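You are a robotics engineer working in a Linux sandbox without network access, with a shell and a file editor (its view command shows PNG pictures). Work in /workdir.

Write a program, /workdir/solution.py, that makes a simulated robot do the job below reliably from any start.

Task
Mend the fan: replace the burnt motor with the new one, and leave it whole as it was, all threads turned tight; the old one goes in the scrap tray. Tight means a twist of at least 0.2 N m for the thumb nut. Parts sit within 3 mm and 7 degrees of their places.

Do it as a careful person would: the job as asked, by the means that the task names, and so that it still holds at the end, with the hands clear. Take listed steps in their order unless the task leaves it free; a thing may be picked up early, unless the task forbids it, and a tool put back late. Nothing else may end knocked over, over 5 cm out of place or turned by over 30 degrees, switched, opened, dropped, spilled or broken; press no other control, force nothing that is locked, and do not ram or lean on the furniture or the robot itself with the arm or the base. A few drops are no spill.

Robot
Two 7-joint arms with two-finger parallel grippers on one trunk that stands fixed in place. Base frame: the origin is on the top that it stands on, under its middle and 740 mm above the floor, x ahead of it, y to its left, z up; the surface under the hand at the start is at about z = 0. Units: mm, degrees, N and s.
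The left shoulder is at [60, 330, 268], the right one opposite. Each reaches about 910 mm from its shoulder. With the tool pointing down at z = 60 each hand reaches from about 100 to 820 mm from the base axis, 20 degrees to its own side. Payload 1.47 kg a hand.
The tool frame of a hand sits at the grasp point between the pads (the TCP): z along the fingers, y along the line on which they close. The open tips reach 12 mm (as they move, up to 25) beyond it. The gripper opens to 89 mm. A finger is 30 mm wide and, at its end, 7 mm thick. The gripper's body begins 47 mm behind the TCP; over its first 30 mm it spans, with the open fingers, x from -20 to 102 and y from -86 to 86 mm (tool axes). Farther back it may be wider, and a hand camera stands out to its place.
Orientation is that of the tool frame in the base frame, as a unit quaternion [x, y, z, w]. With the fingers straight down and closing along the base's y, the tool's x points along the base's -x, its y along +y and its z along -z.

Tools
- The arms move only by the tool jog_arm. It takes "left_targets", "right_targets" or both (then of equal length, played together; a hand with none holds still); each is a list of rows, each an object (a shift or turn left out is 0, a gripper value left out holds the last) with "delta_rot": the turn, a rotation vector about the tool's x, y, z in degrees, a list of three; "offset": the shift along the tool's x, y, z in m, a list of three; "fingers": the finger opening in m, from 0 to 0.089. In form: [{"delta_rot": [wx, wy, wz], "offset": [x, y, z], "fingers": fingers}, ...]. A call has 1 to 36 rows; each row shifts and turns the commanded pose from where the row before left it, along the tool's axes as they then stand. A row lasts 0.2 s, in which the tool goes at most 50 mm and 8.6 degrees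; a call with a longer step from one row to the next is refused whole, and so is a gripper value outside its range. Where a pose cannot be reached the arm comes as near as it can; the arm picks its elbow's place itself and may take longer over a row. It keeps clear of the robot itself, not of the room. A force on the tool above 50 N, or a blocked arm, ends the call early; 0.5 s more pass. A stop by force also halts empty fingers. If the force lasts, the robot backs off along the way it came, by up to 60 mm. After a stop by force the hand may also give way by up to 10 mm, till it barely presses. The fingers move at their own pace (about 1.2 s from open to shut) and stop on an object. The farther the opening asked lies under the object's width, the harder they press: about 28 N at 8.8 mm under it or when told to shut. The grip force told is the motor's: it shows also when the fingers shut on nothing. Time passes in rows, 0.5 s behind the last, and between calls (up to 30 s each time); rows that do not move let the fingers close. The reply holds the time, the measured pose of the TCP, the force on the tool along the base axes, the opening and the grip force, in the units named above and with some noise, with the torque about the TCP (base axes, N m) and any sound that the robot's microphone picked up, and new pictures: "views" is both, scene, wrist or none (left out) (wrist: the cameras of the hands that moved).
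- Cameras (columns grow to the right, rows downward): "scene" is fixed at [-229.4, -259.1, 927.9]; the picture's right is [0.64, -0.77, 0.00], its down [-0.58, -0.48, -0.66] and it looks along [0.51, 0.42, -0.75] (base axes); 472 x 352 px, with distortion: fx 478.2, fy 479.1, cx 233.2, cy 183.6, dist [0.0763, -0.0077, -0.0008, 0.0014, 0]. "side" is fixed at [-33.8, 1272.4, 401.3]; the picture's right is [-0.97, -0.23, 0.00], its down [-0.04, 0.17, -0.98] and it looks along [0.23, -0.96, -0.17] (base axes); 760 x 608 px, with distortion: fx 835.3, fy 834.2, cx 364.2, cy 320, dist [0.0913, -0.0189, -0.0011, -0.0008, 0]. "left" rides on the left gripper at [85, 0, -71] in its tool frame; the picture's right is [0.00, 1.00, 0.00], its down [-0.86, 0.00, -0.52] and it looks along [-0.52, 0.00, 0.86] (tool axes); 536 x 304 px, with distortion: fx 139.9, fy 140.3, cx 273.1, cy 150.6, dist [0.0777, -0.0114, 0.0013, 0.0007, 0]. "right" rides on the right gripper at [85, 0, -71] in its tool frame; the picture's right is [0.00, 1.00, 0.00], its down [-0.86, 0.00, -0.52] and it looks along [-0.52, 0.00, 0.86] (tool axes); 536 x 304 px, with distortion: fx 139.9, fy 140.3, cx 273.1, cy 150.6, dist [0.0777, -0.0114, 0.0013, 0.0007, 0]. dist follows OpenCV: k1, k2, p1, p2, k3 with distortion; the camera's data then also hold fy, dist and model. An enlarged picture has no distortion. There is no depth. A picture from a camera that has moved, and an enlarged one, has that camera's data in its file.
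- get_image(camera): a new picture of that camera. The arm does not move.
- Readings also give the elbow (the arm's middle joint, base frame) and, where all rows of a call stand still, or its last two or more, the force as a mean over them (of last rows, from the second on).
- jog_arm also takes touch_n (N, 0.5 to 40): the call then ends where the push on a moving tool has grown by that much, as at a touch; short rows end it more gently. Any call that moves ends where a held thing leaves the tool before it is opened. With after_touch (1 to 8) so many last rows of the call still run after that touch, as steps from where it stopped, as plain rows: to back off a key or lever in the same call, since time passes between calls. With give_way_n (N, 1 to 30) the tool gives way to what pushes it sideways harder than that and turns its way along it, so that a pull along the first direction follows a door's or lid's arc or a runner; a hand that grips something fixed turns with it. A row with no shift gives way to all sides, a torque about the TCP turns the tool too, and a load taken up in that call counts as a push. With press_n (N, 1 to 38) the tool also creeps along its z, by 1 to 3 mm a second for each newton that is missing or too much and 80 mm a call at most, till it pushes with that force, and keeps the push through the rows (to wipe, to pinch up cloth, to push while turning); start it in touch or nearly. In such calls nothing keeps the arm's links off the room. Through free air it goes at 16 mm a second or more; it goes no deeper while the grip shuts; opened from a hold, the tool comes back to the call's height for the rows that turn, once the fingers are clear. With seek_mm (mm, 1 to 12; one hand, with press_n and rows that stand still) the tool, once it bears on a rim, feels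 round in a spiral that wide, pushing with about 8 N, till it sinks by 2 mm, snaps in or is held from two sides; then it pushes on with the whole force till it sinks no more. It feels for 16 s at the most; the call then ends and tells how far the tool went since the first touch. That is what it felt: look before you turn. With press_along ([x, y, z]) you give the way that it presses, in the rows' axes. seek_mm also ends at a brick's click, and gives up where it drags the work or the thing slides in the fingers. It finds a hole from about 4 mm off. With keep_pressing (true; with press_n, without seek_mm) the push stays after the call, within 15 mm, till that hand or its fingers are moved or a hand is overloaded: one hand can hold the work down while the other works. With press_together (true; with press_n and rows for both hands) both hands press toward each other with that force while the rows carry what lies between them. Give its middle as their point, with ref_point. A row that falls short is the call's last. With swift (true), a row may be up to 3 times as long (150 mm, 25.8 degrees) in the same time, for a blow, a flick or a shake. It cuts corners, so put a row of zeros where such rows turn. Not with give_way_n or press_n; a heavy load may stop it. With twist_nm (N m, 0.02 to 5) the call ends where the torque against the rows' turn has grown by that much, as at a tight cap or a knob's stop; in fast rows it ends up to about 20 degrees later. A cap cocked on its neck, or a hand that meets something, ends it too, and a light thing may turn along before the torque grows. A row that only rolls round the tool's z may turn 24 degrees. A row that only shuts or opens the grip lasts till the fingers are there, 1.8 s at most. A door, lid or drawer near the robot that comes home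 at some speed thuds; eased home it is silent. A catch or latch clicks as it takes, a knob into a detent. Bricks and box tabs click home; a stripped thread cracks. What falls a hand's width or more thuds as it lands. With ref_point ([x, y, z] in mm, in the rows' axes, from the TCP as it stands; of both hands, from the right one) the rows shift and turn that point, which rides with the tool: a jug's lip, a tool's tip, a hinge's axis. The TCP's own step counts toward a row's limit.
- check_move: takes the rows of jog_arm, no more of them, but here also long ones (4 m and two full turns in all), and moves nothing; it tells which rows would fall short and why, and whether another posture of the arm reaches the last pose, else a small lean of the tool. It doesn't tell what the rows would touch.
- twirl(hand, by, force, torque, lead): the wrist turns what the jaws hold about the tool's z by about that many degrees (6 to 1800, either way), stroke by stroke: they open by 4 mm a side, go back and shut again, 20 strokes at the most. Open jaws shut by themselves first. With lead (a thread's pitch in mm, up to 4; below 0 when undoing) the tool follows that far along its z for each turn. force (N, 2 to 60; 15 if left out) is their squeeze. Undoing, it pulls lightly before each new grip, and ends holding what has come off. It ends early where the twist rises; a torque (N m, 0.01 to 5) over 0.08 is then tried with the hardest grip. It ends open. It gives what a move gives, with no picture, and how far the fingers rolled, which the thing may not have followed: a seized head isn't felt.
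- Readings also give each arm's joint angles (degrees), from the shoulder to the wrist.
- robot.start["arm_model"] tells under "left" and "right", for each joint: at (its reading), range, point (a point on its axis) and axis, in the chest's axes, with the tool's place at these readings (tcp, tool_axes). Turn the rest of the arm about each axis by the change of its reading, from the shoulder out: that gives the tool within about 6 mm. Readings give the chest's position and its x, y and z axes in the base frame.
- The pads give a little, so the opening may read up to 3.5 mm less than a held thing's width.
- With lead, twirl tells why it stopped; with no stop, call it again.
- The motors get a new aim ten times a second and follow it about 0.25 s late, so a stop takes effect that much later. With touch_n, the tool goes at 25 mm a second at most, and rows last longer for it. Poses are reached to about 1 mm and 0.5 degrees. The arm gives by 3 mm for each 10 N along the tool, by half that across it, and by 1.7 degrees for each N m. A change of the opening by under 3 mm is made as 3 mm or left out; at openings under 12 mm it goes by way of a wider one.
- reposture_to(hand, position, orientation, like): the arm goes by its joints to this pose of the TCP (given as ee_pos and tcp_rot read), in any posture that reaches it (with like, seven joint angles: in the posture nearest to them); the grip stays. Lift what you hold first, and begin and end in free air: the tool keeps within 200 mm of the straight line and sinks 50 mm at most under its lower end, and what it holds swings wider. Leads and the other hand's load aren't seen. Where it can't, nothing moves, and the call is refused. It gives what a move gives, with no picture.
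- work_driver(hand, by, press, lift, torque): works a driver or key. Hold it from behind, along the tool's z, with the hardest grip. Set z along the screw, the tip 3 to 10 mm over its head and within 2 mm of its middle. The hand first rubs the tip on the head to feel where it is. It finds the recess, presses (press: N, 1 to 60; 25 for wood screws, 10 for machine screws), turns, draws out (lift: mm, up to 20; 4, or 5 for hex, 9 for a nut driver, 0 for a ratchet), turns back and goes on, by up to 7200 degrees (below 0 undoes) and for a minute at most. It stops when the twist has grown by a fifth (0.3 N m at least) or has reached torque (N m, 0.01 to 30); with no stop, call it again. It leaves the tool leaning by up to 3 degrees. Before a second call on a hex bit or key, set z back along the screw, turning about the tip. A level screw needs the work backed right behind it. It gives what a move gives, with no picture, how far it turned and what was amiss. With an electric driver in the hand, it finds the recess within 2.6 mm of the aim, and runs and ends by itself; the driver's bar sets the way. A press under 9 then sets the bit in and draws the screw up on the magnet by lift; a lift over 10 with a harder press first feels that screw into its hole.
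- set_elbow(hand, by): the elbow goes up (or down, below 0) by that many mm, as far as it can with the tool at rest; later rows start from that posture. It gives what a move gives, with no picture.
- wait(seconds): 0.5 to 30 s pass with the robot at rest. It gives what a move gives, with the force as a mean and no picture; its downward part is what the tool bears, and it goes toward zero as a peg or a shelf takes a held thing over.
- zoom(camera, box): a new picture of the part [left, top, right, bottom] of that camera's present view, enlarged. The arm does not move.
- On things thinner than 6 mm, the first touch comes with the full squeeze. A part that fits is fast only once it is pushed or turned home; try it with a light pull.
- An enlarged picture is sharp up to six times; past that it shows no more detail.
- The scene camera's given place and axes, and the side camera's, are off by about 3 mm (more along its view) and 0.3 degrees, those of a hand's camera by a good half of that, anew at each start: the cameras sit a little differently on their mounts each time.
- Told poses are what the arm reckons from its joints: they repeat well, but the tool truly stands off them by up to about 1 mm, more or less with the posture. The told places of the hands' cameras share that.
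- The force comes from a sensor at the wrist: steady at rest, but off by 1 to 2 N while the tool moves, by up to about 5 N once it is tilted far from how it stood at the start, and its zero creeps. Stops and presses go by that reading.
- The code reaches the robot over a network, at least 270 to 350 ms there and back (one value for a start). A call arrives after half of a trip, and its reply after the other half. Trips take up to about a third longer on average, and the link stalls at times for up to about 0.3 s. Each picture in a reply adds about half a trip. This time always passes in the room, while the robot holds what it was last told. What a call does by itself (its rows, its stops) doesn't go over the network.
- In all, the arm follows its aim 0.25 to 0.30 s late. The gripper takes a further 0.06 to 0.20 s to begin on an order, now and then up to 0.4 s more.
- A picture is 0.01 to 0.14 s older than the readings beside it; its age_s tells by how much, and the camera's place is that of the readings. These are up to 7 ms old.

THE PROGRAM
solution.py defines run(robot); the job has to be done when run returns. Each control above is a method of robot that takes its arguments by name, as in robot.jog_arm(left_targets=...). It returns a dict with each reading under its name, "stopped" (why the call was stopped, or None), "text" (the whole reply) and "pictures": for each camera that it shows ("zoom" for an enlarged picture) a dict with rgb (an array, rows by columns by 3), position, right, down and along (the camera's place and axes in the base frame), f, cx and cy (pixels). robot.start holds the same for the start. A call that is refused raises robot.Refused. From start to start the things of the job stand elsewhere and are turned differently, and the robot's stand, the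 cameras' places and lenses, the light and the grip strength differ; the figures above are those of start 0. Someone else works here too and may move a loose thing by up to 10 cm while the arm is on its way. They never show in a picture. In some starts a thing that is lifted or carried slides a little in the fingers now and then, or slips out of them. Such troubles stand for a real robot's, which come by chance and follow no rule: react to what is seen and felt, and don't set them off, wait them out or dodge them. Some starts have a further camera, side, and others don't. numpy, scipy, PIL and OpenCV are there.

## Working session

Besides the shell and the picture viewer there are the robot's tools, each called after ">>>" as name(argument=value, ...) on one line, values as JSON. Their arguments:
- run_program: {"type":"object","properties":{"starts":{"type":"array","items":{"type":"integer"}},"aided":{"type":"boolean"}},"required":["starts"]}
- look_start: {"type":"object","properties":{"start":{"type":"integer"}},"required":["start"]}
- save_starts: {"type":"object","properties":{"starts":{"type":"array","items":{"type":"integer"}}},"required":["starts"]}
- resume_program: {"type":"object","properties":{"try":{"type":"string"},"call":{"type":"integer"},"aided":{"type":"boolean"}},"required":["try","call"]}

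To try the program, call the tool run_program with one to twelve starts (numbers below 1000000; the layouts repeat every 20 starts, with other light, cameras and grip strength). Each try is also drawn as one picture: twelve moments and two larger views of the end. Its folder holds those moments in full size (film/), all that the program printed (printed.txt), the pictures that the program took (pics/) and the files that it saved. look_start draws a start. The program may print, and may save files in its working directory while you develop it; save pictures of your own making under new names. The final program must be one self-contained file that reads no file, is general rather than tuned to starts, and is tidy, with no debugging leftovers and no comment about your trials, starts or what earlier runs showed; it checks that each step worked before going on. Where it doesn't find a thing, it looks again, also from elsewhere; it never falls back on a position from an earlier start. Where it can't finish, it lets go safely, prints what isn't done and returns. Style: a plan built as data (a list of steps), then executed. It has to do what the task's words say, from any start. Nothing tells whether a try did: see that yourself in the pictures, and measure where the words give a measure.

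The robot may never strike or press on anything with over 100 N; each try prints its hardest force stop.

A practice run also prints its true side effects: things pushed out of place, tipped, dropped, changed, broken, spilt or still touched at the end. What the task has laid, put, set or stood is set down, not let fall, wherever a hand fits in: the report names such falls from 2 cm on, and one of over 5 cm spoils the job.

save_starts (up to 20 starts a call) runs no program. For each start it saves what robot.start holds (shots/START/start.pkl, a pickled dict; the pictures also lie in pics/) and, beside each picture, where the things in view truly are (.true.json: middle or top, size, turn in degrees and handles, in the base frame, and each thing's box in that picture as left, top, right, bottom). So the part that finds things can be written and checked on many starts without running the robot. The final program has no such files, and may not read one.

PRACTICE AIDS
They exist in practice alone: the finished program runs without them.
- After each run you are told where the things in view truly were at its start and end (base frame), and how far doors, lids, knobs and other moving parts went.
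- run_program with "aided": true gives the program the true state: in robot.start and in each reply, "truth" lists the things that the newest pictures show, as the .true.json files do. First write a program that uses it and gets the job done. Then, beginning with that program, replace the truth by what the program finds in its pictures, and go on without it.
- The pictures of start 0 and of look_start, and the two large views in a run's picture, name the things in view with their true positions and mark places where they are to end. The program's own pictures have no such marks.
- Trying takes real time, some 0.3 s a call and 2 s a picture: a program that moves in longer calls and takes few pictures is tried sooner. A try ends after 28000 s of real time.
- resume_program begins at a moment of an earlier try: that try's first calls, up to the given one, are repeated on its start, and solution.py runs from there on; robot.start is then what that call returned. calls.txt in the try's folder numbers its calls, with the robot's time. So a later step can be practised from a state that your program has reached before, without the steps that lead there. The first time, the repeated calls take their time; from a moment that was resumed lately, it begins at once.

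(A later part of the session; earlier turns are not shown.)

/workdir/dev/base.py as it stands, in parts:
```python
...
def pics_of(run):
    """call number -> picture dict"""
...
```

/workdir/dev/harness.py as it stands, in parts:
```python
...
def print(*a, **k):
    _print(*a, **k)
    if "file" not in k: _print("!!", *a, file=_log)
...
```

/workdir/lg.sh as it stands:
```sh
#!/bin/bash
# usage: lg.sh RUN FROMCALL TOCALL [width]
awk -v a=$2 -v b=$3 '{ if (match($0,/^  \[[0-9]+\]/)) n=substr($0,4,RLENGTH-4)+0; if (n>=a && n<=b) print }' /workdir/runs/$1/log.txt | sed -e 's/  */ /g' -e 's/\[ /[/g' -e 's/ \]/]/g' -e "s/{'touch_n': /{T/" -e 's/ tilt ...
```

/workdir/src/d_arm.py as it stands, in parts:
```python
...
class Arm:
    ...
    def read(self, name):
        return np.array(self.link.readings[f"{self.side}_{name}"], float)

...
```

View /workdir/runs/029_start7/film.png

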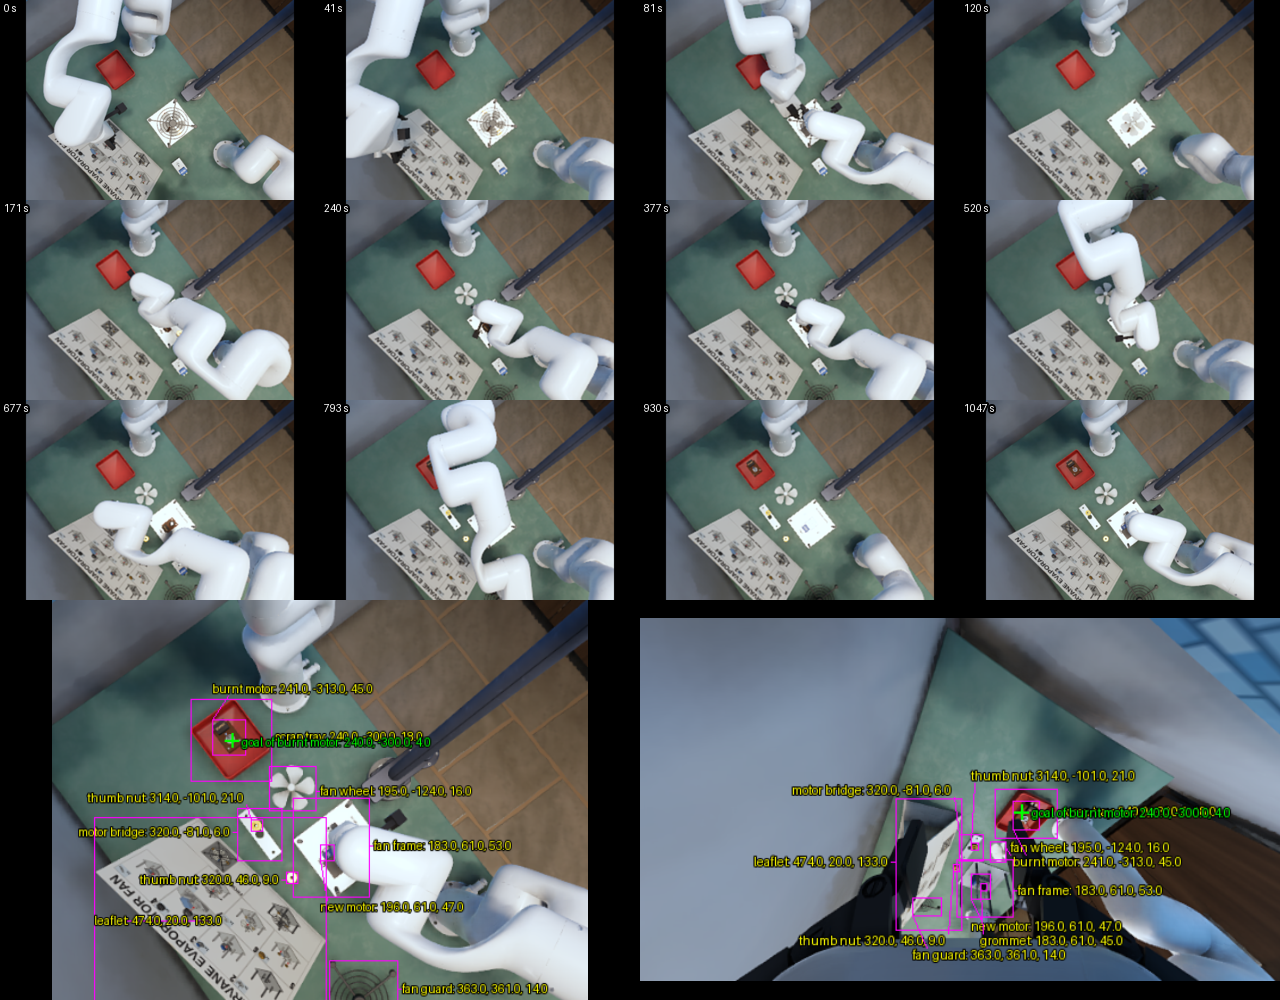

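```bash
cd /workdir; cat > dev/t20.py <<'E'
exec(open('dev/base.py').read())
P=pics_of('029_start7'); print(sorted(P))
ims=[cv2.imread(P[k]) for k in (182,183,185,194) if k in P]
P=pics_of('029_start2'); print(sorted(P))
ims+=[cv2.imread(P[k]) for k in sorted(P) if 289<k<300][:5]
P=pics_of('029_start19'); print(sorted(P))
ims+=[cv2.imread(P[k]) for k in sorted(P) if 482<k<490][:3]
def fitto(im,w=520,h=330):
    s=min(w/im.shape[1],h/im.shape[0]); im=cv2.resize(im,None,fx=s,fy=s); o=np.zeros((h,w,3),np.uint8); o[:im.shape[0],:im.shape[1]]=im; return o
ims=[fitto(i) for i in ims]
while len(ims)%3: ims.append(ims[0]*0)
cv2.imwrite('pics/m.png',np.vstack([np.hstack(ims[i:i+3]) for i in range(0,len(ims),3)]))
E
python dev/t20.py; sed -n '/def L(n)/,$p' dev/dims.py; ./lg.sh 029_start2 289 300; ./lg.sh 029_start19 480 490
```

```text
[6, 7, 8, 9, 10, 15, 16, 18, 19, 25, 26, 28, 29, 32, 44, 60, 61, 69, 71, 72, 75, 85, 86, 94, 96, 97, 100, 182, 183, 184, 185, 186, 187, 188, 196, 279, 280, 288, 291, 303, 310, 320, 321, 329, 332, 343, 344, 352, 356, 367, 380, 382, 391, 392, 404, 405, 411, 413, 450, 451, 459, 463, 465, 475, 490, 507, 508]
[6, 7, 8, 9, 10, 15, 16, 18, 19, 25, 26, 28, 29, 40, 52, 72, 73, 81, 84, 85, 88, 98, 99, 107, 109, 110, 113, 196, 197, 205, 207, 290, 291, 292, 293, 299, 300, 301, 302, 308, 327, 339, 354, 355, 363, 366, 376, 377, 385, 388, 398, 413, 415, 424, 425, 437, 438, 446, 448, 457, 467, 468, 471, 473, 482, 483, 495, 496, 499, 501, 510, 511, 623, 624, 632, 633, 634]
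[6, 7, 8, 9, 10, 15, 16, 18, 19, 25, 26, 28, 29, 36, 49, 66, 67, 75, 78, 79, 82, 93, 94, 102, 105, 106, 113, 196, 197, 205, 207, 290, 291, 299, 302, 313, 314, 322, 326, 336, 337, 345, 348, 358, 373, 375, 384, 385, 408, 409, 412, 414, 423, 434, 435, 442, 444, 454, 455, 467, 468, 471, 473, 481, 482, 483, 484, 485]
def L(n): return pickle.load(open('/workdir/runs/'+n+'.pkl','rb'))
def overlay(view, bodies, k=2, crop=True):
    im = cv2.resize((255*(view.rgb/255)**.7).astype(np.uint8), None, fx=k, fy=k, interpolation=cv2.INTER_CUBIC)
    allp=[]
    for i,(sh,po) in enumerate(bodies):
        _,px,n,_ = view.edges(sh,po,[b for j,b in enumerate(bodies) if j!=i])
        o,w = view.nearest_edges(px,n)
        for p,ww in zip(px,w):
            cv2.circle(im,tuple(np.rint(((p+.5)*k-.5)*8).astype(int).tolist()),8,(0,255,0) if ww>.06 else (255,0,0),-1,cv2.LINE_AA,3)
        allp.append(px)
    if crop and len(np.vstack(allp)):
        a=np.vstack(allp); lo=np.maximum(0,(a.min(0)-12)*k).astype(int); hi=((a.max(0)+12)*k).astype(int)
        im=im[lo[1]:hi[1],lo[0]:hi[0]]
    return im
def tile(ims,cols=3,size=(520,420),name='/workdir/pics/m.png',labels=None):
    W,H=size; rows=(len(ims)+cols-1)//cols
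    M=np.zeros((H*rows,W*min(cols,len(ims)),3),np.uint8)
    for k,i in enumerate(ims):
        s=min(W/i.shape[1],H/i.shape[0]); i=cv2.resize(i,(int(i.shape[1]*s),int(i.shape[0]*s)),interpolation=cv2.INTER_AREA if s<1 else cv2.INTER_CUBIC)
        M[(k//cols)*H:(k//cols)*H+i.shape[0],(k%cols)*W:(k%cols)*W+i.shape[1]]=i
        if labels: cv2.putText(M,labels[k],((k%cols)*W+3,(k//cols)*H+14),0,.45,(255,255,0),1,cv2.LINE_AA)
    cv2.imwrite(name,M[:,:,::-1])
def fitdims(make, dims, items, doubt=1.0, rounds=8, free=(3,3,.3,.1,.1,3)):
    """items: [(view, pose, others)]"""
    names=list(dims); d=np.array([dims[n] for n in names],float); d0=d.copy()
    sh=make(**dims)
    poses=[fit(v,sh,p,[5,5,0,0,0,4],o)[0] for v,p,o in items]
    nd=len(d); st=np.zeros((len(items),6)); free=np.array(free)
    for r in range(rounds):
        sh=make(**dict(zip(names,d))); shs=[make(**dict(zip(names,d+1e-4*e))) for e in np.eye(nd)]
        N=np.zeros((nd+6*len(items),)*2); b=np.zeros(len(N))
        N[:nd,:nd]+=np.eye(nd)/doubt**2; b[:nd]-=(d-d0)/doubt**2
        for i,(v,_,o) in enumerate(items):
            po=poses[i]; e=po.inverse(v.eye)
            pts,px,nr,g=v.edges(sh,po,o); off,w=v.nearest_edges(px,nr,6 if r<4 else 4)
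            base=sh.outline(e); idx=np.array([np.argmin(np.linalg.norm(base-q,axis=1)) for q in po.inverse(pts)])
            Jd=np.stack([(((s.outline(e)[idx]-base[idx])@po.R.T)*g).sum(1)/1e-4 if len(s.points)==len(sh.points) else 0*off for s in shs],1)
            J=np.zeros((len(pts),len(N))); J[:,:nd]=Jd; sl=slice(nd+6*i,nd+6*i+6); J[:,sl]=leverage(pts,g,po.t)
            N+=(J.T*w)@J; b+=(J.T*w)@off
            N[sl,sl]+=np.diag(1/free**2); b[sl]-=st[i]/free**2
        x=np.linalg.solve(N,b); d+=x[:nd]
        for i in range(len(items)):
            c=x[nd+6*i:nd+6*i+6]; st[i]+=c; poses[i]=moved(poses[i],c,poses[i].t)
    sd=np.sqrt(np.diag(np.linalg.inv(N)))[:nd]
    print(', '.join(f'{n}={x:.2f}(±{s:.2f})' for n,x,s in zip(names,d,sd)))
    sh=make(**dict(zip(names,d)))
    for (v,p,o),po in zip(items,poses): print('  ',po.t-p.t,round(wrap(po.yaw-p.yaw),2),round(agreement(v,sh,po,o),2))
    return sh,poses
def truth_pose(p,name,k=0):
    t=[t for t in p['truth'] if t['name']==name][k]
    po=upright(*t['centre'][:2],t['foot_top_z'][0],t['yaw']+90)
    off={'new motor':(-14,0,0),'burnt motor':(-14,0,0),'fan wheel':(-0.6,1.2,0)}.get(name,(0,0,0))
    return po*Pose(off)

def joint(models, items, rounds=10, verbose=True, mounts=None):
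    """models: {name:(make,dims,doubt)}; items: [(view, camkey, model, pose, sigma6, others_fn)]"""
    off={}; x0=[]; sg=[]
    for m,(mk,d,db) in models.items(): off[m]=slice(len(x0),len(x0)+len(d)); x0+=list(d.values()); sg+=[db]*len(d)
    for c in sorted({i[1] for i in items},key=str): off[c]=slice(len(x0),len(x0)+6); x0+=list((mounts or {}).get(c,[0]*6)); sg+=[4,4,4,.4,.4,.4] if 'side' in str(c) else [2,2,2,.2,.2,.2]
    for k,i in enumerate(items): off[k]=slice(len(x0),len(x0)+6); x0+=[0]*6; sg+=list(i[4])
    x0=np.array(x0,float); sg=np.array(sg,float); x=x0.copy()
    for r in range(rounds):
        N=np.diag(1/sg**2); b=-(x-x0)/sg**2; S={}
        for m,(mk,d,db) in models.items():
            v=x[off[m]]; S[m]=(mk(**dict(zip(d,v))),[mk(**dict(zip(d,v+1e-4*e))) for e in np.eye(len(v))])
        out=[]
        for k,(v,c,m,p,s6,ofn) in enumerate(items):
            v.remount(x[off[c]]); sh,shs=S[m]; po=moved(p,x[off[k]],p.t)
            o=[(S[n][0] if isinstance(n,str) else n,po*q) for n,q in ofn]
            mt=fit(v,sh,po,[6,6,0,0,0,3] if r==0 else [2,2,0,0,0,1],o)[0] if r<3 else po
            e=mt.inverse(v.eye)
            pts,px,nr,g=v.edges(sh,mt,o); f,w=v.nearest_edges(px,nr,6 if r<6 else 4)
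            f=f+((pts-po(mt.inverse(pts)))*g).sum(1)
            base=sh.outline(e); idx=np.array([np.argmin(np.linalg.norm(base-q,axis=1)) for q in mt.inverse(pts)])
            J=np.zeros((len(pts),len(x)))
            if shs: J[:,off[m]]=np.stack([(((s.outline(e)[idx]-base[idx])@po.R.T)*g).sum(1)/1e-4 if len(s.points)==len(sh.points) else 0*f for s in shs],1)
            J[:,off[k]]=leverage(pts,g,po.t); J[:,off[c]]=-leverage(pts,g,v.eye)@np.kron(np.eye(2),v.camera.R)
            if 'side' in str(c): w=w*.1
            N+=(J.T*w)@J; b+=(J.T*w)@f
            out.append((v,[(sh,po)]+o,f'{k} {m} {agreement(v,sh,po,o):.2f} {x[off[k]].round(1)}'))
        x+=np.linalg.solve(N,b)
    sd=np.sqrt(np.diag(np.linalg.inv(N)))
    for m,(mk,d,db) in models.items(): print(m,', '.join(f'{n}={a:.2f}(±{s:.1f})' for n,a,s in zip(d,x[off[m]],sd[off[m]])))
    for c in {i[1] for i in items}: print(c,x[off[c]],sd[off[c]])
    if verbose:
        for o in out: print(o[2])
    return out
 [289] t=649 r jog_5 p=[179. 65.5 205.3] y60 l0.1 F=[0.8 0.3 0.1] T=0.00 w=14.1 g=0.0 j=[38 -11 33 131 7 59 7] 
 fit confirm #290 frame s=0.91 like=0.78 [179.7 12.6 -0.1] y0.1 d=[0.1 1.1 0.] [-0. -0. -0.] ERR [-0.3 0.6 -0.1] 0.1
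 fit sits #291 second nut s=0.78 like=0.00 [178.4 65. 52.2] y0.1 d=[-1.2 -1.6 0.3] [0. -0. -0.] ERR [-1.6 -1. -5.8] 0.1
 fit sits #291 second nut s=0.98 like=0.00 [180.6 67.5 60.2] y0.1 l1.2 d=[1. 1. 3.3] [0.3 -1.1 0.] ERR [0.6 1.5 2.2] 0.1
 fit confirm #292 second nut s=0.24 like=0.01 [179.8 56.7 0.] y0.1 d=[0.2 -9.1 0.] [0. 0. 0.] ERR [-0.2 -9.3 -58.] 0.1
 search ['NUT'] [(0.21, [170.0, 46.0], 0), (0.09, [162.0, 36.0], 0), (0.06, [158.0, 50.0], 0)]
 [294] t=653 r jog_1 p=[179.1 65.5 204.9] y60 l0.1 F=[0.9 0.3 0.] T=-0.01 w=14.1 g=0.0 j=[38 -11 33 131 7 59 7] 
 [295] t=655 l repo p=[472.4 446. 358.] y40 l9.3 F=[-0.6 -0.4 0.4] T=0.02 w=0.0 g=20.3 j=[39 -10 -54 101 0 89 27] 
 [296] t=658 l repo p=[425.4 370.3 380.2] y10 l0.0 F=[0.1 -0.3 0.2] T=0.00 w=0.0 g=20.1 j=[-6 -20 0 112 0 88 4] 
 [297] t=659 r repo p=[301.7 -153.1 292.5] y26 l1.1 F=[1. 0.2 -0.1] T=0.00 w=14.1 g=0.2 j=[18 -37 14 138 8 78 2] 
 [298] t=661 r repo p=[425.2 -371.6 380.5] y-10 l0.2 F=[0.8 0.2 0.] T=0.00 w=14.1 g=0.1 j=[-6 -20 0 112 0 88 4] 
 search ['NUT'] [(0.85, [218.0, -131.0], 0), (0.81, [137.0, 124.0], 0), (0.66, [128.0, 133.0], 0)]
 fit confirm #301 second nut s=0.17 like=0.00 [141.1 115.1 0.] y-0.0 d=[4.1 -8.9 0.] [0. 0. 0.] ERR [-38.9 49.1 -58.] 0.0
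 fit confirm #302 second nut s=0.65 like=0.45 [129.4 134.3 0.] y-0.0 d=[-7.6 10.3 0.] [0. 0. 0.] ERR [-50.6 68.3 -58.] 0.0
!! Beginning a step again: the second nut has been moved
== take_off ['bridge'] call 302 real 985 cpu 15
 [480] t=966 l jog_9 p=[152.8 -184.1 205.4] y-60 l0.2 F=[-0.1 0.5 -0.3] T=0.02 w=0.0 g=14.9 j=[75 11 5 107 -1 62 21] @9 the held thing left the tool heard: thud
!! Beginning a step again: the first nut slipped out of the fingers
 fit confirm #481 frame s=0.89 like=0.70 [178.1 -38. -0.] y-0.6 d=[0.2 -0.5 0.] [-0. 0. -0.] ERR [1.1 0. -0.] 0.4
 fit sits #482 first nut s=0.21 like=0.00 [176.2 -93.7 51.7] y-0.6 d=[-1.3 -1.8 -0.3] [0.1 -0. -0.] ERR [-39.8 90.3 51.7] 0.4
 fit sits #482 first nut s=0.26 like=0.00 [174.4 -94. 48.1] y-0.6 l5.2 d=[-3.2 -2.1 -8.9] [-0.3 5.2 0.] ERR [-41.6 90. 48.1] 0.4
 fit confirm #483 first nut s=0.01 like=0.00 [146.7 -183.7 0.] y0.1 d=[-6.1 0.4 0.] [0. 0. 0.] ERR [-69.3 0.3 0.] 0.1
 search ['NUT'] [(0.95, [37.0, -226.0], 0), (0.92, [217.0, -184.0], 0), (0.39, [29.0, -216.0], 0)]
 fit confirm #485 first nut s=0.87 like=0.88 [36. -224.7 0.] y-0.0 d=[-0.8 1.4 0.] [0. 0. 0.] ERR [4. -0.7 0.] 0.0 tilt 180
!! Beginning a step again: the first nut has been moved
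!! Beginning a step again: no hand can get at the first nut
!! Beginning a step again: no hand can get at the first nut
!! Beginning a step again: no hand can get at the first nut
!! Beginning a step again: no hand can get at the first nut
!! Giving up: no hand can get at the first nut
 [486] t=972 l repo p=[152.1 -184.2 380.8] y-60 l0.3 F=[0.2 0.6 -0.7] T=0.02 w=0.0 g=20.2 j=[74 10 7 79 -1 90 21] 
 [487] t=974 l repo {'LIKE': [88, 5, -55, 85, -1, 90, 35]} p=[471.6 60. 405.6] y3 l5.4 F=[0. 0.9 -0.6] T=0.00 w=0.0 g=20.6 j=[84 4 -51 85 -1 90 36] 
 [488] t=976 l repo {'LIKE': [100, 0, -116, 90, 0, 90, 50]} p=[512.6 460. 391.3] y66 l0.2 F=[0.2 0.3 -0.2] T=0.03 w=0.0 g=20.3 j=[82 -2 -97 90 -1 90 51] 
!! Not done: screw on first nut; screw on second nut; put in wheel; snap on guard; clear hands
```

View /workdir/pics/m.png

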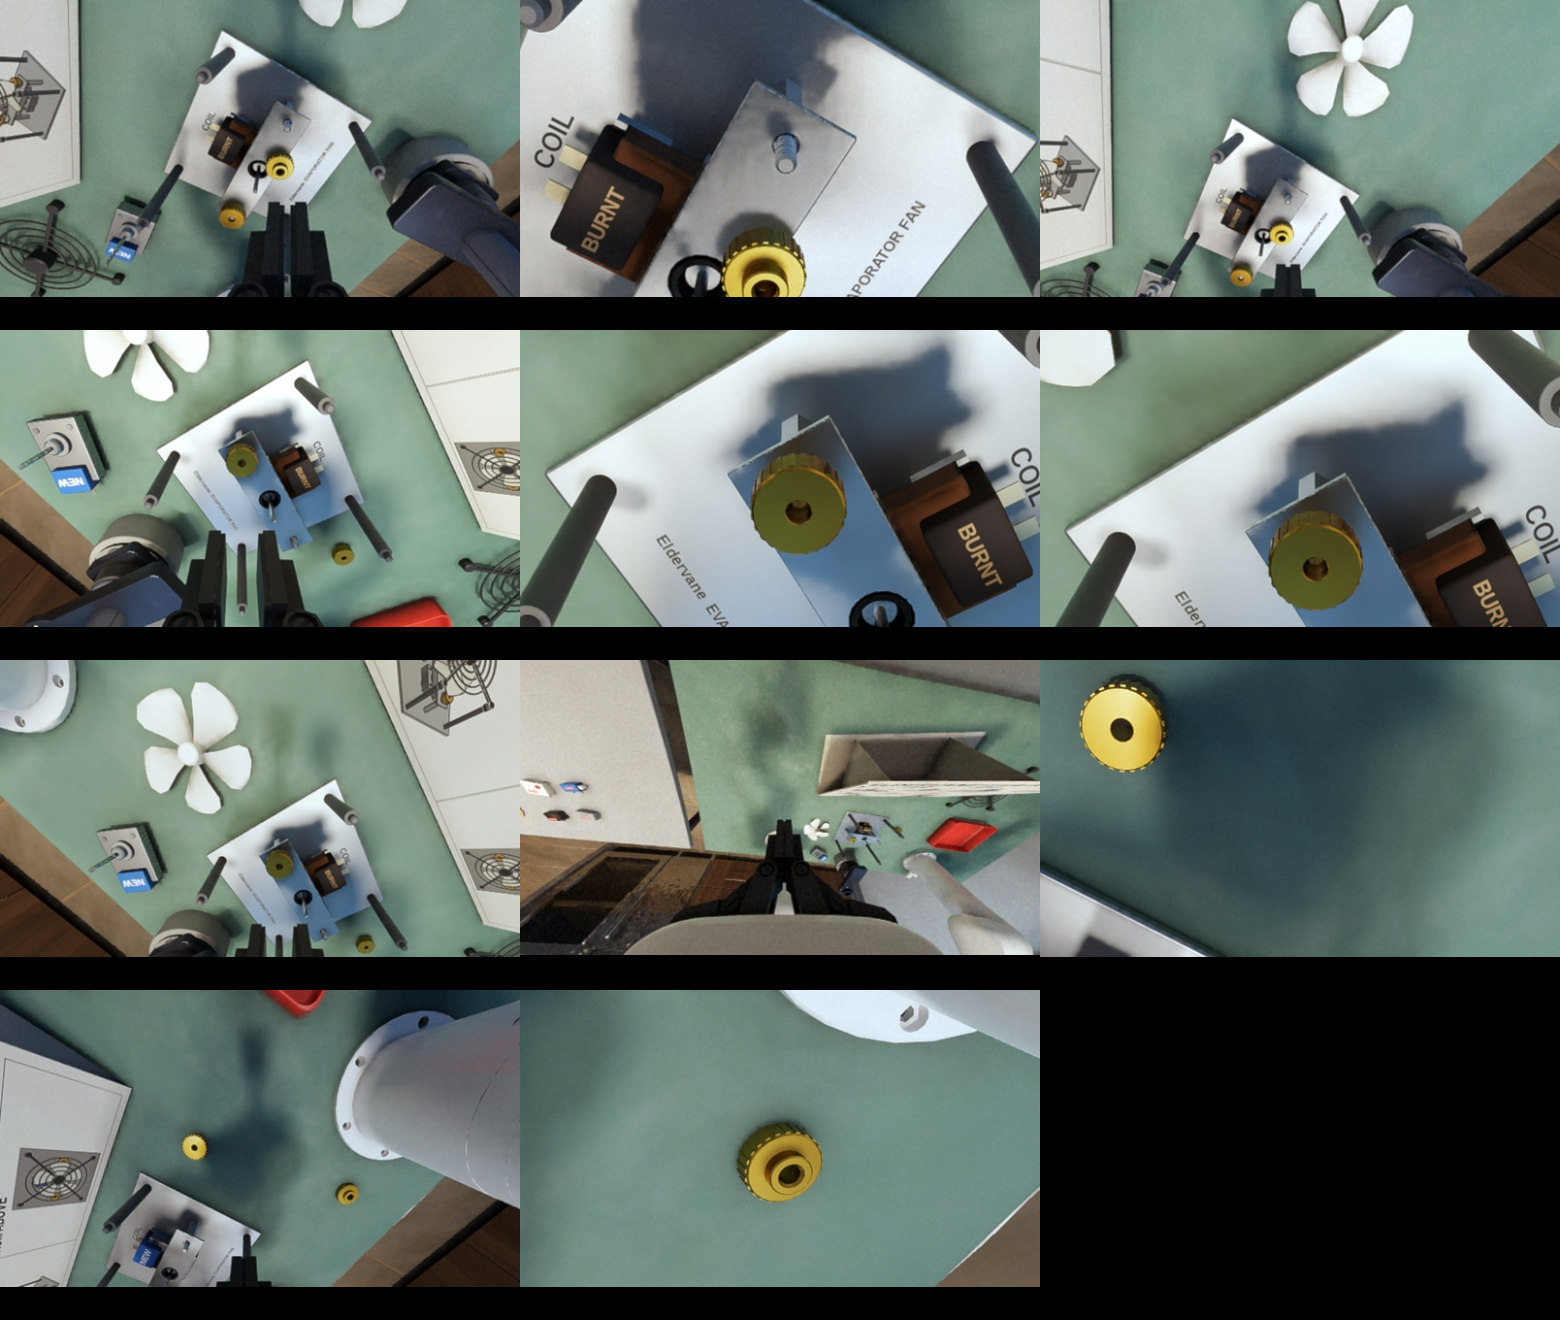

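```bash
cd /workdir; for s in 0 1 3 5 9 11 13 14; do echo "=== $s"; grep -n "^!!" runs/029_start$s/log.txt | cut -c1-150; done; grep -n "check_move" runs/029_start5/log.txt | cut -c1-700 | head -4
```

```text
=== 0
645:!! Beginning a step again: the first nut does not get tight
879:!! The fan is mended.
=== 1
66:!! Beginning a step again: the right arm was stopped: stopped (right hand): the arm was blocked (forearm on something outside); the commanded pose 
69:!! Beginning a step again: the right arm was stopped: stopped (right hand): the force on the tool passed its limit at 84 N (the readings are from a
72:!! Beginning a step again: the right arm was stopped: stopped (right hand): the force on the tool passed its limit at 62 N (the readings are from a
76:!! Beginning a step again: the right arm was stopped: stopped (right hand): the force on the tool passed its limit at 84 N (the readings are from a
342:!! Beginning a step again: the bridge did not come to stand
349:!! Beginning a step again: the bridge did not come to stand
355:!! Beginning a step again: the bridge did not come to stand
364:!! Beginning a step again: the bridge did not come to stand
372:!! Beginning a step again: the bridge did not come to stand
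378:!! Beginning a step again: the bridge did not come to stand
383:!! Giving up: the right arm was stopped: stopped (right hand): the force on the tool passed its limit at 75 N (the readings are from after the sto
387:!! While drawing back: the bridge did not come to stand
389:!! While drawing back: the right arm was stopped: stopped (right hand): the force on the tool passed its limit at 73 N (the readings are from afte
390:!! Not done: take off bridge; take off grommet; scrap burnt motor; put in new motor; put in grommet; put in bridge; screw on first nut; screw on s
=== 3
44:!! Beginning a step again: the left arm was stopped: stopped (left hand): the force on the tool passed its limit at 68 N (the readings are from aft
837:!! The fan is mended.
=== 5
377:!! Beginning a step again: the right hand cannot go down to the new motor
385:!! Beginning a step again: the right hand cannot go down to the new motor
400:!! Beginning a step again: the left hand cannot go down to the new motor
410:!! Beginning a step again: the left hand cannot go down to the new motor
424:!! Beginning a step again: the right hand cannot go down to the new motor
434:!! Beginning a step again: the right hand cannot go down to the new motor
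448:!! Giving up: the left hand cannot go down to the new motor
456:!! Not done: put in new motor; put in grommet; put in bridge; screw on first nut; screw on second nut; put in wheel; snap on guard; clear hands
=== 9
726:!! Beginning a step again: the fingers missed the guard
735:!! Beginning a step again: the guard has been moved
762:!! Beginning a step again: the guard does not go into its place
822:!! The fan is mended.
=== 11
332:!! Beginning a step again: the first nut has been moved
397:!! Beginning a step again: the right hand did not get to its place
405:!! Beginning a step again: the left arm was stopped: stopped (left hand): the force on the tool passed its limit at 50 N (the readings are from af
447:!! Beginning a step again: the left arm has no clear way
487:!! Beginning a step again: the left arm has no clear way
527:!! Beginning a step again: the left arm has no clear way
567:!! Beginning a step again: the left arm has no clear way
607:!! Giving up: the left arm has no clear way
612:!! While drawing back: the left arm was stopped: stopped (left hand): the force on the tool passed its limit at 60 N (the readings are from after 
613:!! Not done: put in new motor; put in grommet; put in bridge; screw on first nut; screw on second nut; put in wheel; snap on guard; clear hands
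=== 13
430:!! Beginning a step again: the left arm was stopped: stopped (left hand): the force on the tool passed its limit at 77 N (the readings are from af
433:!! Beginning a step again: the left arm was stopped: stopped (left hand): the force on the tool passed its limit at 66 N (the readings are from af
436:!! Beginning a step again: the left arm was stopped: stopped (left hand): the force on the tool passed its limit at 52 N (the readings are from af
439:!! Beginning a step again: the left arm was stopped: stopped (left hand): the force on the tool passed its limit at 50 N (the readings are from af
441:!! Beginning a step again: the left arm was stopped: stopped (left hand): the force on the tool passed its limit at 50 N (the readings are from af
445:!! Beginning a step again: the left arm was stopped: stopped (left hand): the force on the tool passed its limit at 53 N (the readings are from af
448:!! Giving up: the left arm was stopped: stopped (left hand): the force on the tool passed its limit at 74 N (the readings are from after the stop)
451:!! While drawing back: the left arm was stopped: stopped (left hand): the force on the tool passed its limit at 73 N (the readings are from after 
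452:!! Not done: put in grommet; put in bridge; screw on first nut; screw on second nut; put in wheel; snap on guard; clear hands
=== 14
758:!! Beginning a step again: the fingers missed the wheel
767:!! Beginning a step again: the wheel has been moved
833:!! Beginning a step again: the guard does not go into its place
867:!! Beginning a step again: the guard does not go into its place
924:!! The fan is mended.
376:  [366] check_move right hand would fall short: row 3 (row 3: the arm would meet the robot's body; short by 9.0 mm and 0.0 degrees; no clear posture reaches the last pose from here; it does with the tool turned by [25.0, 16.0, 0.0] degrees about the base axes)
384:  [373] check_move right hand would fall short: row 3 (row 3: the arm would meet the robot's body; short by 7.0 mm and 0.0 degrees; no clear posture reaches the last pose from here; it does with the tool turned by [13.0, 8.0, 0.0] degrees about the base axes)
399:  [387] check_move left hand would fall short: row 3 (row 3: the arm would meet the robot's body; short by 9.0 mm and 0.0 degrees; no clear posture reaches the last pose from here; it does with the tool turned by [-8.0, 12.0, 5.0] degrees about the base axes)
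409:  [396] check_move left hand would fall short: row 3 (row 3: the arm would meet the robot's body; short by 9.0 mm and 0.0 degrees; no clear posture reaches the last pose from here; it does with the tool turned by [-14.0, 3.0, 4.0] degrees about the base axes)
```

```bash
cd /workdir; ./lg.sh 029_start5 355 440 230 | grep -v "^ fit" | cut -c1-260
```

```text
 [355] t=726 r jog_5 p=[235.3 -184.7 85.8] y45 l19.9 F=[0. 0. -3.3] T=0.01 w=46.0 g=27.9 j=[13 -19 29 158 8 59 -11] 
 [356] t=729 r jog_7 {T4} p=[235. -185.2 52.5] y45 l20.0 F=[0. -0.1 -3.2] T=0.00 w=46.0 g=27.7 j=[12 -12 30 160 6 51 -9] 
 [357] t=732 r jog_12 {T2.5} p=[235.2 -185.3 40.8] y45 l20.0 F=[-0.3 0. -3.3] T=0.02 w=46.0 g=27.8 j=[12 -9 30 160 4 48 -7] @10 TOUCH 
 [358] t=733 r jog_2 [0.058] p=[235.3 -185.2 40.9] y45 l20.0 F=[0. -0.1 -0.1] T=0.00 w=57.5 g=0.0 j=[12 -9 30 160 4 48 -7] 
 [359] t=735 r jog_5 {T12} p=[235.7 -185.2 53.1] y45 l19.9 F=[-0.1 0. -0.7] T=0.00 w=57.5 g=0.0 j=[12 -12 30 160 6 51 -9] 
 [360] t=738 r jog_8 p=[235.5 -184.7 205.4] y45 l19.7 F=[-0.3 -0.1 -0.6] T=0.01 w=57.5 g=0.1 j=[15 -33 23 146 8 84 -15] 
== put_in ['new motor'] call 360 real 1003 cpu 18
 [361] t=740 r repo {'LIKE': [42, 10, 19, 98, 5, 75, 59]} p=[297. 129.8 273.4] y0 l8.3 F=[-0.1 -0.3 -0.1] T=-0.01 w=57.5 g=0.1 j=[37 10 25 98 4 74 60] 
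 [362] t=743 r repo p=[194.4 403.2 204.9] y-57 l19.8 F=[-0.5 0. 0.3] T=-0.02 w=57.5 g=0.0 j=[69 52 13 49 4 66 132] 
 [364] t=745 r jog_3 p=[193.1 403.9 124.5] y-57 l19.9 F=[-0.8 -0.2 0.1] T=-0.04 w=57.5 g=0.0 j=[69 54 13 59 5 54 130] 
 [366] check_move right hand would fall short: row 3 (row 3: the arm would meet the robot's body; short by 9.0 mm and 0.0 degrees; no clear posture reaches the last pose from here; it does with the tool turned by [25.0, 16.0, 0.0]
!! Beginning a step again: the right hand cannot go down to the new motor
 [367] t=748 r jog_5 {T12} p=[193.3 403.8 137.7] y-57 l19.8 F=[-0.4 -0.3 -0.1] T=-0.02 w=57.5 g=0.1 j=[69 53 13 58 5 55 130] 
 [368] t=749 r jog_4 p=[193.4 403.4 204.4] y-57 l19.8 F=[-0.3 -0.4 0.2] T=-0.02 w=57.5 g=0.0 j=[70 52 13 50 5 65 132] 
 [369] t=754 r repo p=[192.8 403.2 205.3] y123 l19.7 F=[-0.3 -0.4 0.2] T=-0.02 w=57.5 g=0.1 j=[68 52 17 50 1 65 -46] 
 [371] t=757 r jog_3 p=[193.8 403.3 124.9] y123 l20.0 F=[-0.2 -0.2 0.] T=-0.01 w=57.5 g=0.0 j=[66 54 17 59 1 54 -48] 
 [373] check_move right hand would fall short: row 3 (row 3: the arm would meet the robot's body; short by 7.0 mm and 0.0 degrees; no clear posture reaches the last pose from here; it does with the tool turned by [13.0, 8.0, 0.0] 
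!! Beginning a step again: the right hand cannot go down to the new motor
 [374] t=759 r jog_4 {T12} p=[193.5 403. 136.9] y123 l20.0 F=[-0.2 -0.1 0.1] T=-0.01 w=57.5 g=0.0 j=[66 54 17 59 1 55 -48] 
 [375] t=761 r jog_4 p=[193.8 403.2 204.7] y123 l20.0 F=[-0.4 0. 0.3] T=-0.01 w=57.5 g=0.1 j=[67 52 18 50 0 65 -46] 
 [376] t=764 r repo {'LIKE': [88, 29, -39, 51, -6, 94, 4]} p=[388.4 170.2 462.2] y53 l25.8 F=[0.1 0.5 0.5] T=-0.03 w=57.5 g=0.1 j=[87 28 -35 52 -7 93 5] 
 [377] t=767 r repo {'LIKE': [100, 0, -102, 90, 0, 90, 50]} p=[530.7 -349.6 392.1] y-52 l0.1 F=[-0.1 0.2 0.1] T=0.00 w=57.5 g=0.1 j=[91 0 -93 90 0 90 50] 
 [378] t=768 l repo p=[436.7 612.7 391.7] y87 l0.0 F=[0.3 -0.8 -0.3] T=0.00 w=44.3 g=0.1 j=[83 0 -120 90 0 90 50] 
 [379] t=770 l repo p=[576. 552.2 402.4] y69 l82.9 F=[1.7 -1.9 0.4] T=0.20 w=44.3 g=0.1 j=[53 -45 -74 125 60 25 0] 
 [380] t=773 l repo {'LIKE': [22, -90, -27, 160, 118, -40, -49]} p=[315.2 507.9 355.6] y101 l74.1 F=[1.1 -1.6 -0.2] T=0.28 w=44.3 g=0.0 j=[5 -78 -32 154 146 -26 -81] 
 [381] t=775 l repo p=[194.3 402.6 319.6] y123 l19.9 F=[0.1 -0.5 -0.5] T=0.00 w=44.3 g=0.1 j=[22 -31 -14 135 159 -90 -43] 
 [382] t=776 l repo p=[193.6 403. 204.1] y123 l20.2 F=[-0.1 -0.6 0.1] T=-0.02 w=44.3 g=0.1 j=[22 -25 -14 151 158 -69 -37] 
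 [383] t=778 l jog_2 [0.058] p=[193.7 403. 204.4] y123 l20.1 F=[-0.1 -0.4 -0.1] T=-0.01 w=58.4 g=0.0 j=[22 -25 -14 151 158 -69 -37] 
 [385] t=780 l jog_3 p=[192.9 403.4 124.1] y123 l20.2 F=[0.3 -0.6 -0.3] T=0.00 w=58.4 g=0.1 j=[22 -14 -15 157 156 -52 -32] 
 [387] check_move left hand would fall short: row 3 (row 3: the arm would meet the robot's body; short by 9.0 mm and 0.0 degrees; no clear posture reaches the last pose from here; it does with the tool turned by [-8.0, 12.0, 5.0] 
!! Beginning a step again: the left hand cannot go down to the new motor
 [388] t=783 l jog_5 {T12} p=[193.6 403.4 136.6] y123 l20.1 F=[0. -0.6 -0.4] T=-0.02 w=58.4 g=0.1 j=[22 -16 -15 156 156 -55 -33] 
 [389] t=784 l jog_4 p=[193.1 403.4 204.8] y123 l20.0 F=[-0.1 0. -0.7] T=0.00 w=58.4 g=0.0 j=[21 -25 -14 151 158 -69 -37] 
 [390] t=787 l repo p=[193.6 402.8 319.5] y123 l20.1 F=[0.1 -0.5 -0.7] T=0.00 w=58.4 g=0.1 j=[22 -31 -13 135 159 -90 -43] 
 [391] t=791 l repo p=[193.6 402.7 319.5] y-57 l20.1 F=[0. -0.3 0.] T=0.00 w=58.4 g=0.1 j=[20 -30 -12 135 159 -89 136] 
 [392] t=793 l repo {'LIKE': [22, -25, -15, 151, 158, -69, 143]} p=[193.7 404. 205.] y-57 l20.2 F=[0. -0.4 -0.2] T=0.00 w=58.4 g=0.1 j=[18 -24 -12 150 159 -69 141] 
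 [394] t=795 l jog_3 p=[192.9 404.6 124.3] y-57 l20.2 F=[-0.5 -0.3 -0.5] T=-0.02 w=58.4 g=0.1 j=[17 -13 -11 157 157 -52 146] 
 [396] check_move left hand would fall short: row 3 (row 3: the arm would meet the robot's body; short by 9.0 mm and 0.0 degrees; no clear posture reaches the last pose from here; it does with the tool turned by [-14.0, 3.0, 4.0] 
!! Beginning a step again: the left hand cannot go down to the new motor
 [397] t=797 l jog_5 {T12} p=[192.8 404. 136.9] y-57 l20.0 F=[-0.1 -0.3 -0.3] T=-0.01 w=58.4 g=0.0 j=[16 -16 -11 156 157 -54 145] 
 [398] t=799 l jog_4 p=[193.7 404.2 205.7] y-57 l20.1 F=[-0.1 -0.3 -0.2] T=-0.01 w=58.4 g=0.0 j=[18 -25 -13 150 158 -69 141] 
 [399] t=801 l repo p=[194.5 403.5 318.9] y-57 l19.9 F=[-0.3 -0.4 -0.5] T=-0.02 w=58.4 g=0.1 j=[21 -30 -13 135 159 -89 136] 
 [400] t=803 l repo p=[417.6 624.8 346.9] y-72 l47.6 F=[0.9 -0.8 -0.2] T=0.17 w=58.4 g=0.1 j=[30 -24 -44 122 124 -42 112] 
 [401] t=805 l repo p=[511.3 779.9 449.3] y-103 l76.2 F=[1. -1.6 -0.4] T=0.29 w=58.4 g=0.0 j=[44 -21 -78 110 83 4 92] 
 [402] t=807 l repo {'LIKE': [72, -10, -107, 100, 41, 47, 71]} p=[595.1 640.5 421.1] y117 l53.4 F=[0.5 -0.9 -0.1] T=0.11 w=58.4 g=0.1 j=[70 -12 -104 100 39 46 73] 
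 [403] t=809 l repo {'LIKE': [100, 0, -137, 90, 0, 90, 50]} p=[436.5 612. 392.] y87 l0.3 F=[-0.1 -0.8 -0.5] T=0.00 w=58.4 g=0.1 j=[85 1 -122 90 1 90 50] 
 [404] t=811 r repo p=[483.3 126.8 371.5] y-48 l19.3 F=[0.2 0. -0.3] T=0.01 w=57.5 g=0.0 j=[79 26 -37 69 0 78 92] 
 [405] t=814 r repo p=[193.6 405.1 205.5] y-57 l19.8 F=[-0.6 -0.2 0.3] T=-0.03 w=57.5 g=0.1 j=[69 52 14 49 4 66 132] 
 [407] t=817 r jog_3 p=[192.6 404.3 124.8] y-57 l20.0 F=[-0.3 -0.2 0.4] T=-0.01 w=57.5 g=0.1 j=[69 54 14 59 5 54 130] 
 [409] check_move right hand would fall short: row 3 (row 3: the arm would meet the robot's body; short by 9.0 mm and 0.0 degrees; no clear posture reaches the last pose from here; it does with the tool turned by [25.0, 16.0, 0.0]
!! Beginning a step again: the right hand cannot go down to the new motor
 [410] t=819 r jog_4 {T12} p=[192.5 404.3 137.3] y-57 l20.0 F=[-0.3 -0.1 0.3] T=-0.01 w=57.5 g=0.2 j=[69 54 14 58 5 56 130] 
 [411] t=821 r jog_4 p=[192.8 403.9 205.1] y-57 l20.0 F=[-0.2 0. 0.3] T=-0.01 w=57.5 g=0.0 j=[70 52 13 50 4 65 132] 
 [412] t=826 r repo p=[193. 404.5 204.7] y123 l20.0 F=[-0.4 -0.1 -0.1] T=-0.01 w=57.5 g=0.1 j=[68 53 16 49 2 66 -47] 
 [414] t=828 r jog_3 p=[192.3 403.3 123.7] y124 l19.9 F=[-0.5 0. -0.3] T=-0.02 w=57.5 g=0.1 j=[67 55 17 59 2 54 -49] 
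 [415] t=830 r jog_1 p=[194.9 403.2 126.1] y124 l20.0 F=[-0.4 0.1 0.4] T=-0.02 w=57.5 g=0.1 j=[67 54 17 59 2 54 -50] 
 [416] t=830 r jog_1 p=[193.5 403.8 125.2] y123 l19.9 F=[-0.3 -0.2 0.1] T=-0.01 w=57.5 g=0.0 j=[67 54 17 59 2 54 -49] 
 [418] check_move right hand would fall short: row 3 (row 3: the arm would meet the robot's body; short by 9.0 mm and 0.0 degrees; no clear posture reaches the last pose from here; it does with the tool turned by [25.0, 16.0, 0.0]
!! Beginning a step again: the right hand cannot go down to the new motor
 [419] t=833 r jog_5 {T12} p=[193.1 403.4 137.1] y123 l19.9 F=[-0.4 -0.4 0.] T=-0.03 w=57.5 g=0.1 j=[67 54 17 59 2 55 -49] 
 [420] t=835 r jog_4 p=[193.2 402.9 204.9] y123 l19.9 F=[-0.5 -0.3 0.3] T=-0.02 w=57.5 g=0.0 j=[68 52 17 50 1 65 -47] 
 [421] t=838 r repo {'LIKE': [88, 29, -39, 51, -5, 94, 4]} p=[388.3 170.6 462.4] y53 l25.7 F=[0. 0. 0.2] T=0.00 w=57.5 g=0.0 j=[87 28 -36 51 -7 94 5] 
 [422] t=840 r repo {'LIKE': [100, 0, -102, 90, 0, 90, 50]} p=[529.8 -348.9 390.6] y-52 l0.3 F=[0.2 1. 0.1] T=0.01 w=57.5 g=0.1 j=[93 3 -98 91 3 90 47] 
 [423] t=841 l repo p=[436.9 611.3 391.8] y87 l0.2 F=[-0.1 -0.6 -0.4] T=0.01 w=58.4 g=0.2 j=[85 0 -122 90 0 90 50] 
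 [424] t=844 l repo p=[578.7 549. 396.4] y69 l82.2 F=[1.2 -2.2 0.4] T=0.24 w=58.4 g=0.1 j=[53 -44 -74 125 59 25 1] 
 [425] t=846 l repo {'LIKE': [22, -89, -27, 160, 118, -40, -48]} p=[315.3 506.8 356.1] y102 l74.0 F=[1.1 -1.7 0.3] T=0.27 w=58.4 g=0.0 j=[15 -85 -28 158 126 -33 -57] 
 [426] t=848 l repo p=[194.5 402.5 319.5] y123 l20.1 F=[-0.3 -0.3 -0.1] T=-0.01 w=58.4 g=0.1 j=[22 -30 -13 135 159 -90 -43] 
 [427] t=849 l repo p=[193.6 403.7 204.9] y123 l20.1 F=[-0.1 -0.4 0.2] T=-0.01 w=58.4 g=0.0 j=[21 -25 -14 150 158 -69 -37] 
 [429] t=851 l jog_3 p=[193.8 403.3 124.4] y123 l20.2 F=[-0.1 -0.4 0.] T=-0.02 w=58.4 g=0.0 j=[21 -14 -15 157 156 -52 -32] 
 [431] check_move left hand would fall short: row 3 (row 3: the arm would meet the robot's body; short by 9.0 mm and 0.0 degrees; no clear posture reaches the last pose from here; it does with the tool turned by [-8.0, 12.0, 5.0] 
!! Giving up: the left hand cannot go down to the new motor
 [432] t=854 l jog_5 {T12} p=[193.6 403.4 136.8] y123 l20.0 F=[-0.1 -0.5 -0.1] T=-0.03 w=58.4 g=0.1 j=[21 -16 -15 156 156 -55 -33] 
 [433] t=856 l jog_4 p=[193.1 403.1 205.] y123 l20.0 F=[0. -0.3 -0.3] T=-0.01 w=58.4 g=0.1 j=[21 -25 -14 151 158 -69 -38] 
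 [434] t=857 l repo p=[193.7 402.7 319.6] y123 l19.9 F=[-0.3 -0.1 -0.1] T=-0.01 w=58.4 g=0.1 j=[22 -31 -13 135 159 -90 -43] 
 [435] t=859 l repo p=[421.5 619.5 343.5] y140 l47.5 F=[0.7 -0.7 0.1] T=0.12 w=58.4 g=0.1 j=[33 -26 -46 123 121 -43 -20] 
 [436] t=861 l repo p=[516.5 774.5 445.1] y118 l75.3 F=[1.1 -1.6 0.1] T=0.30 w=58.4 g=0.2 j=[45 -21 -78 111 81 4 6] 
 [437] t=863 l repo {'LIKE': [73, -11, -108, 100, 41, 47, 27]} p=[596.6 637.2 419.7] y83 l53.2 F=[0.6 -1. 0.4] T=0.11 w=58.4 g=0.0 j=[69 -13 -102 101 38 45 28] 
 [438] t=865 l repo {'LIKE': [100, 0, -137, 90, 0, 90, 50]} p=[437.1 612.2 392.] y87 l0.4 F=[0.1 -0.5 -0.1] T=0.00 w=58.4 g=0.1 j=[89 0 -126 90 1 90 50] 
!! Not done: put in new motor; put in grommet; put in bridge; screw on first nut; screw on second nut; put in wheel; snap on guard; clear hands
```

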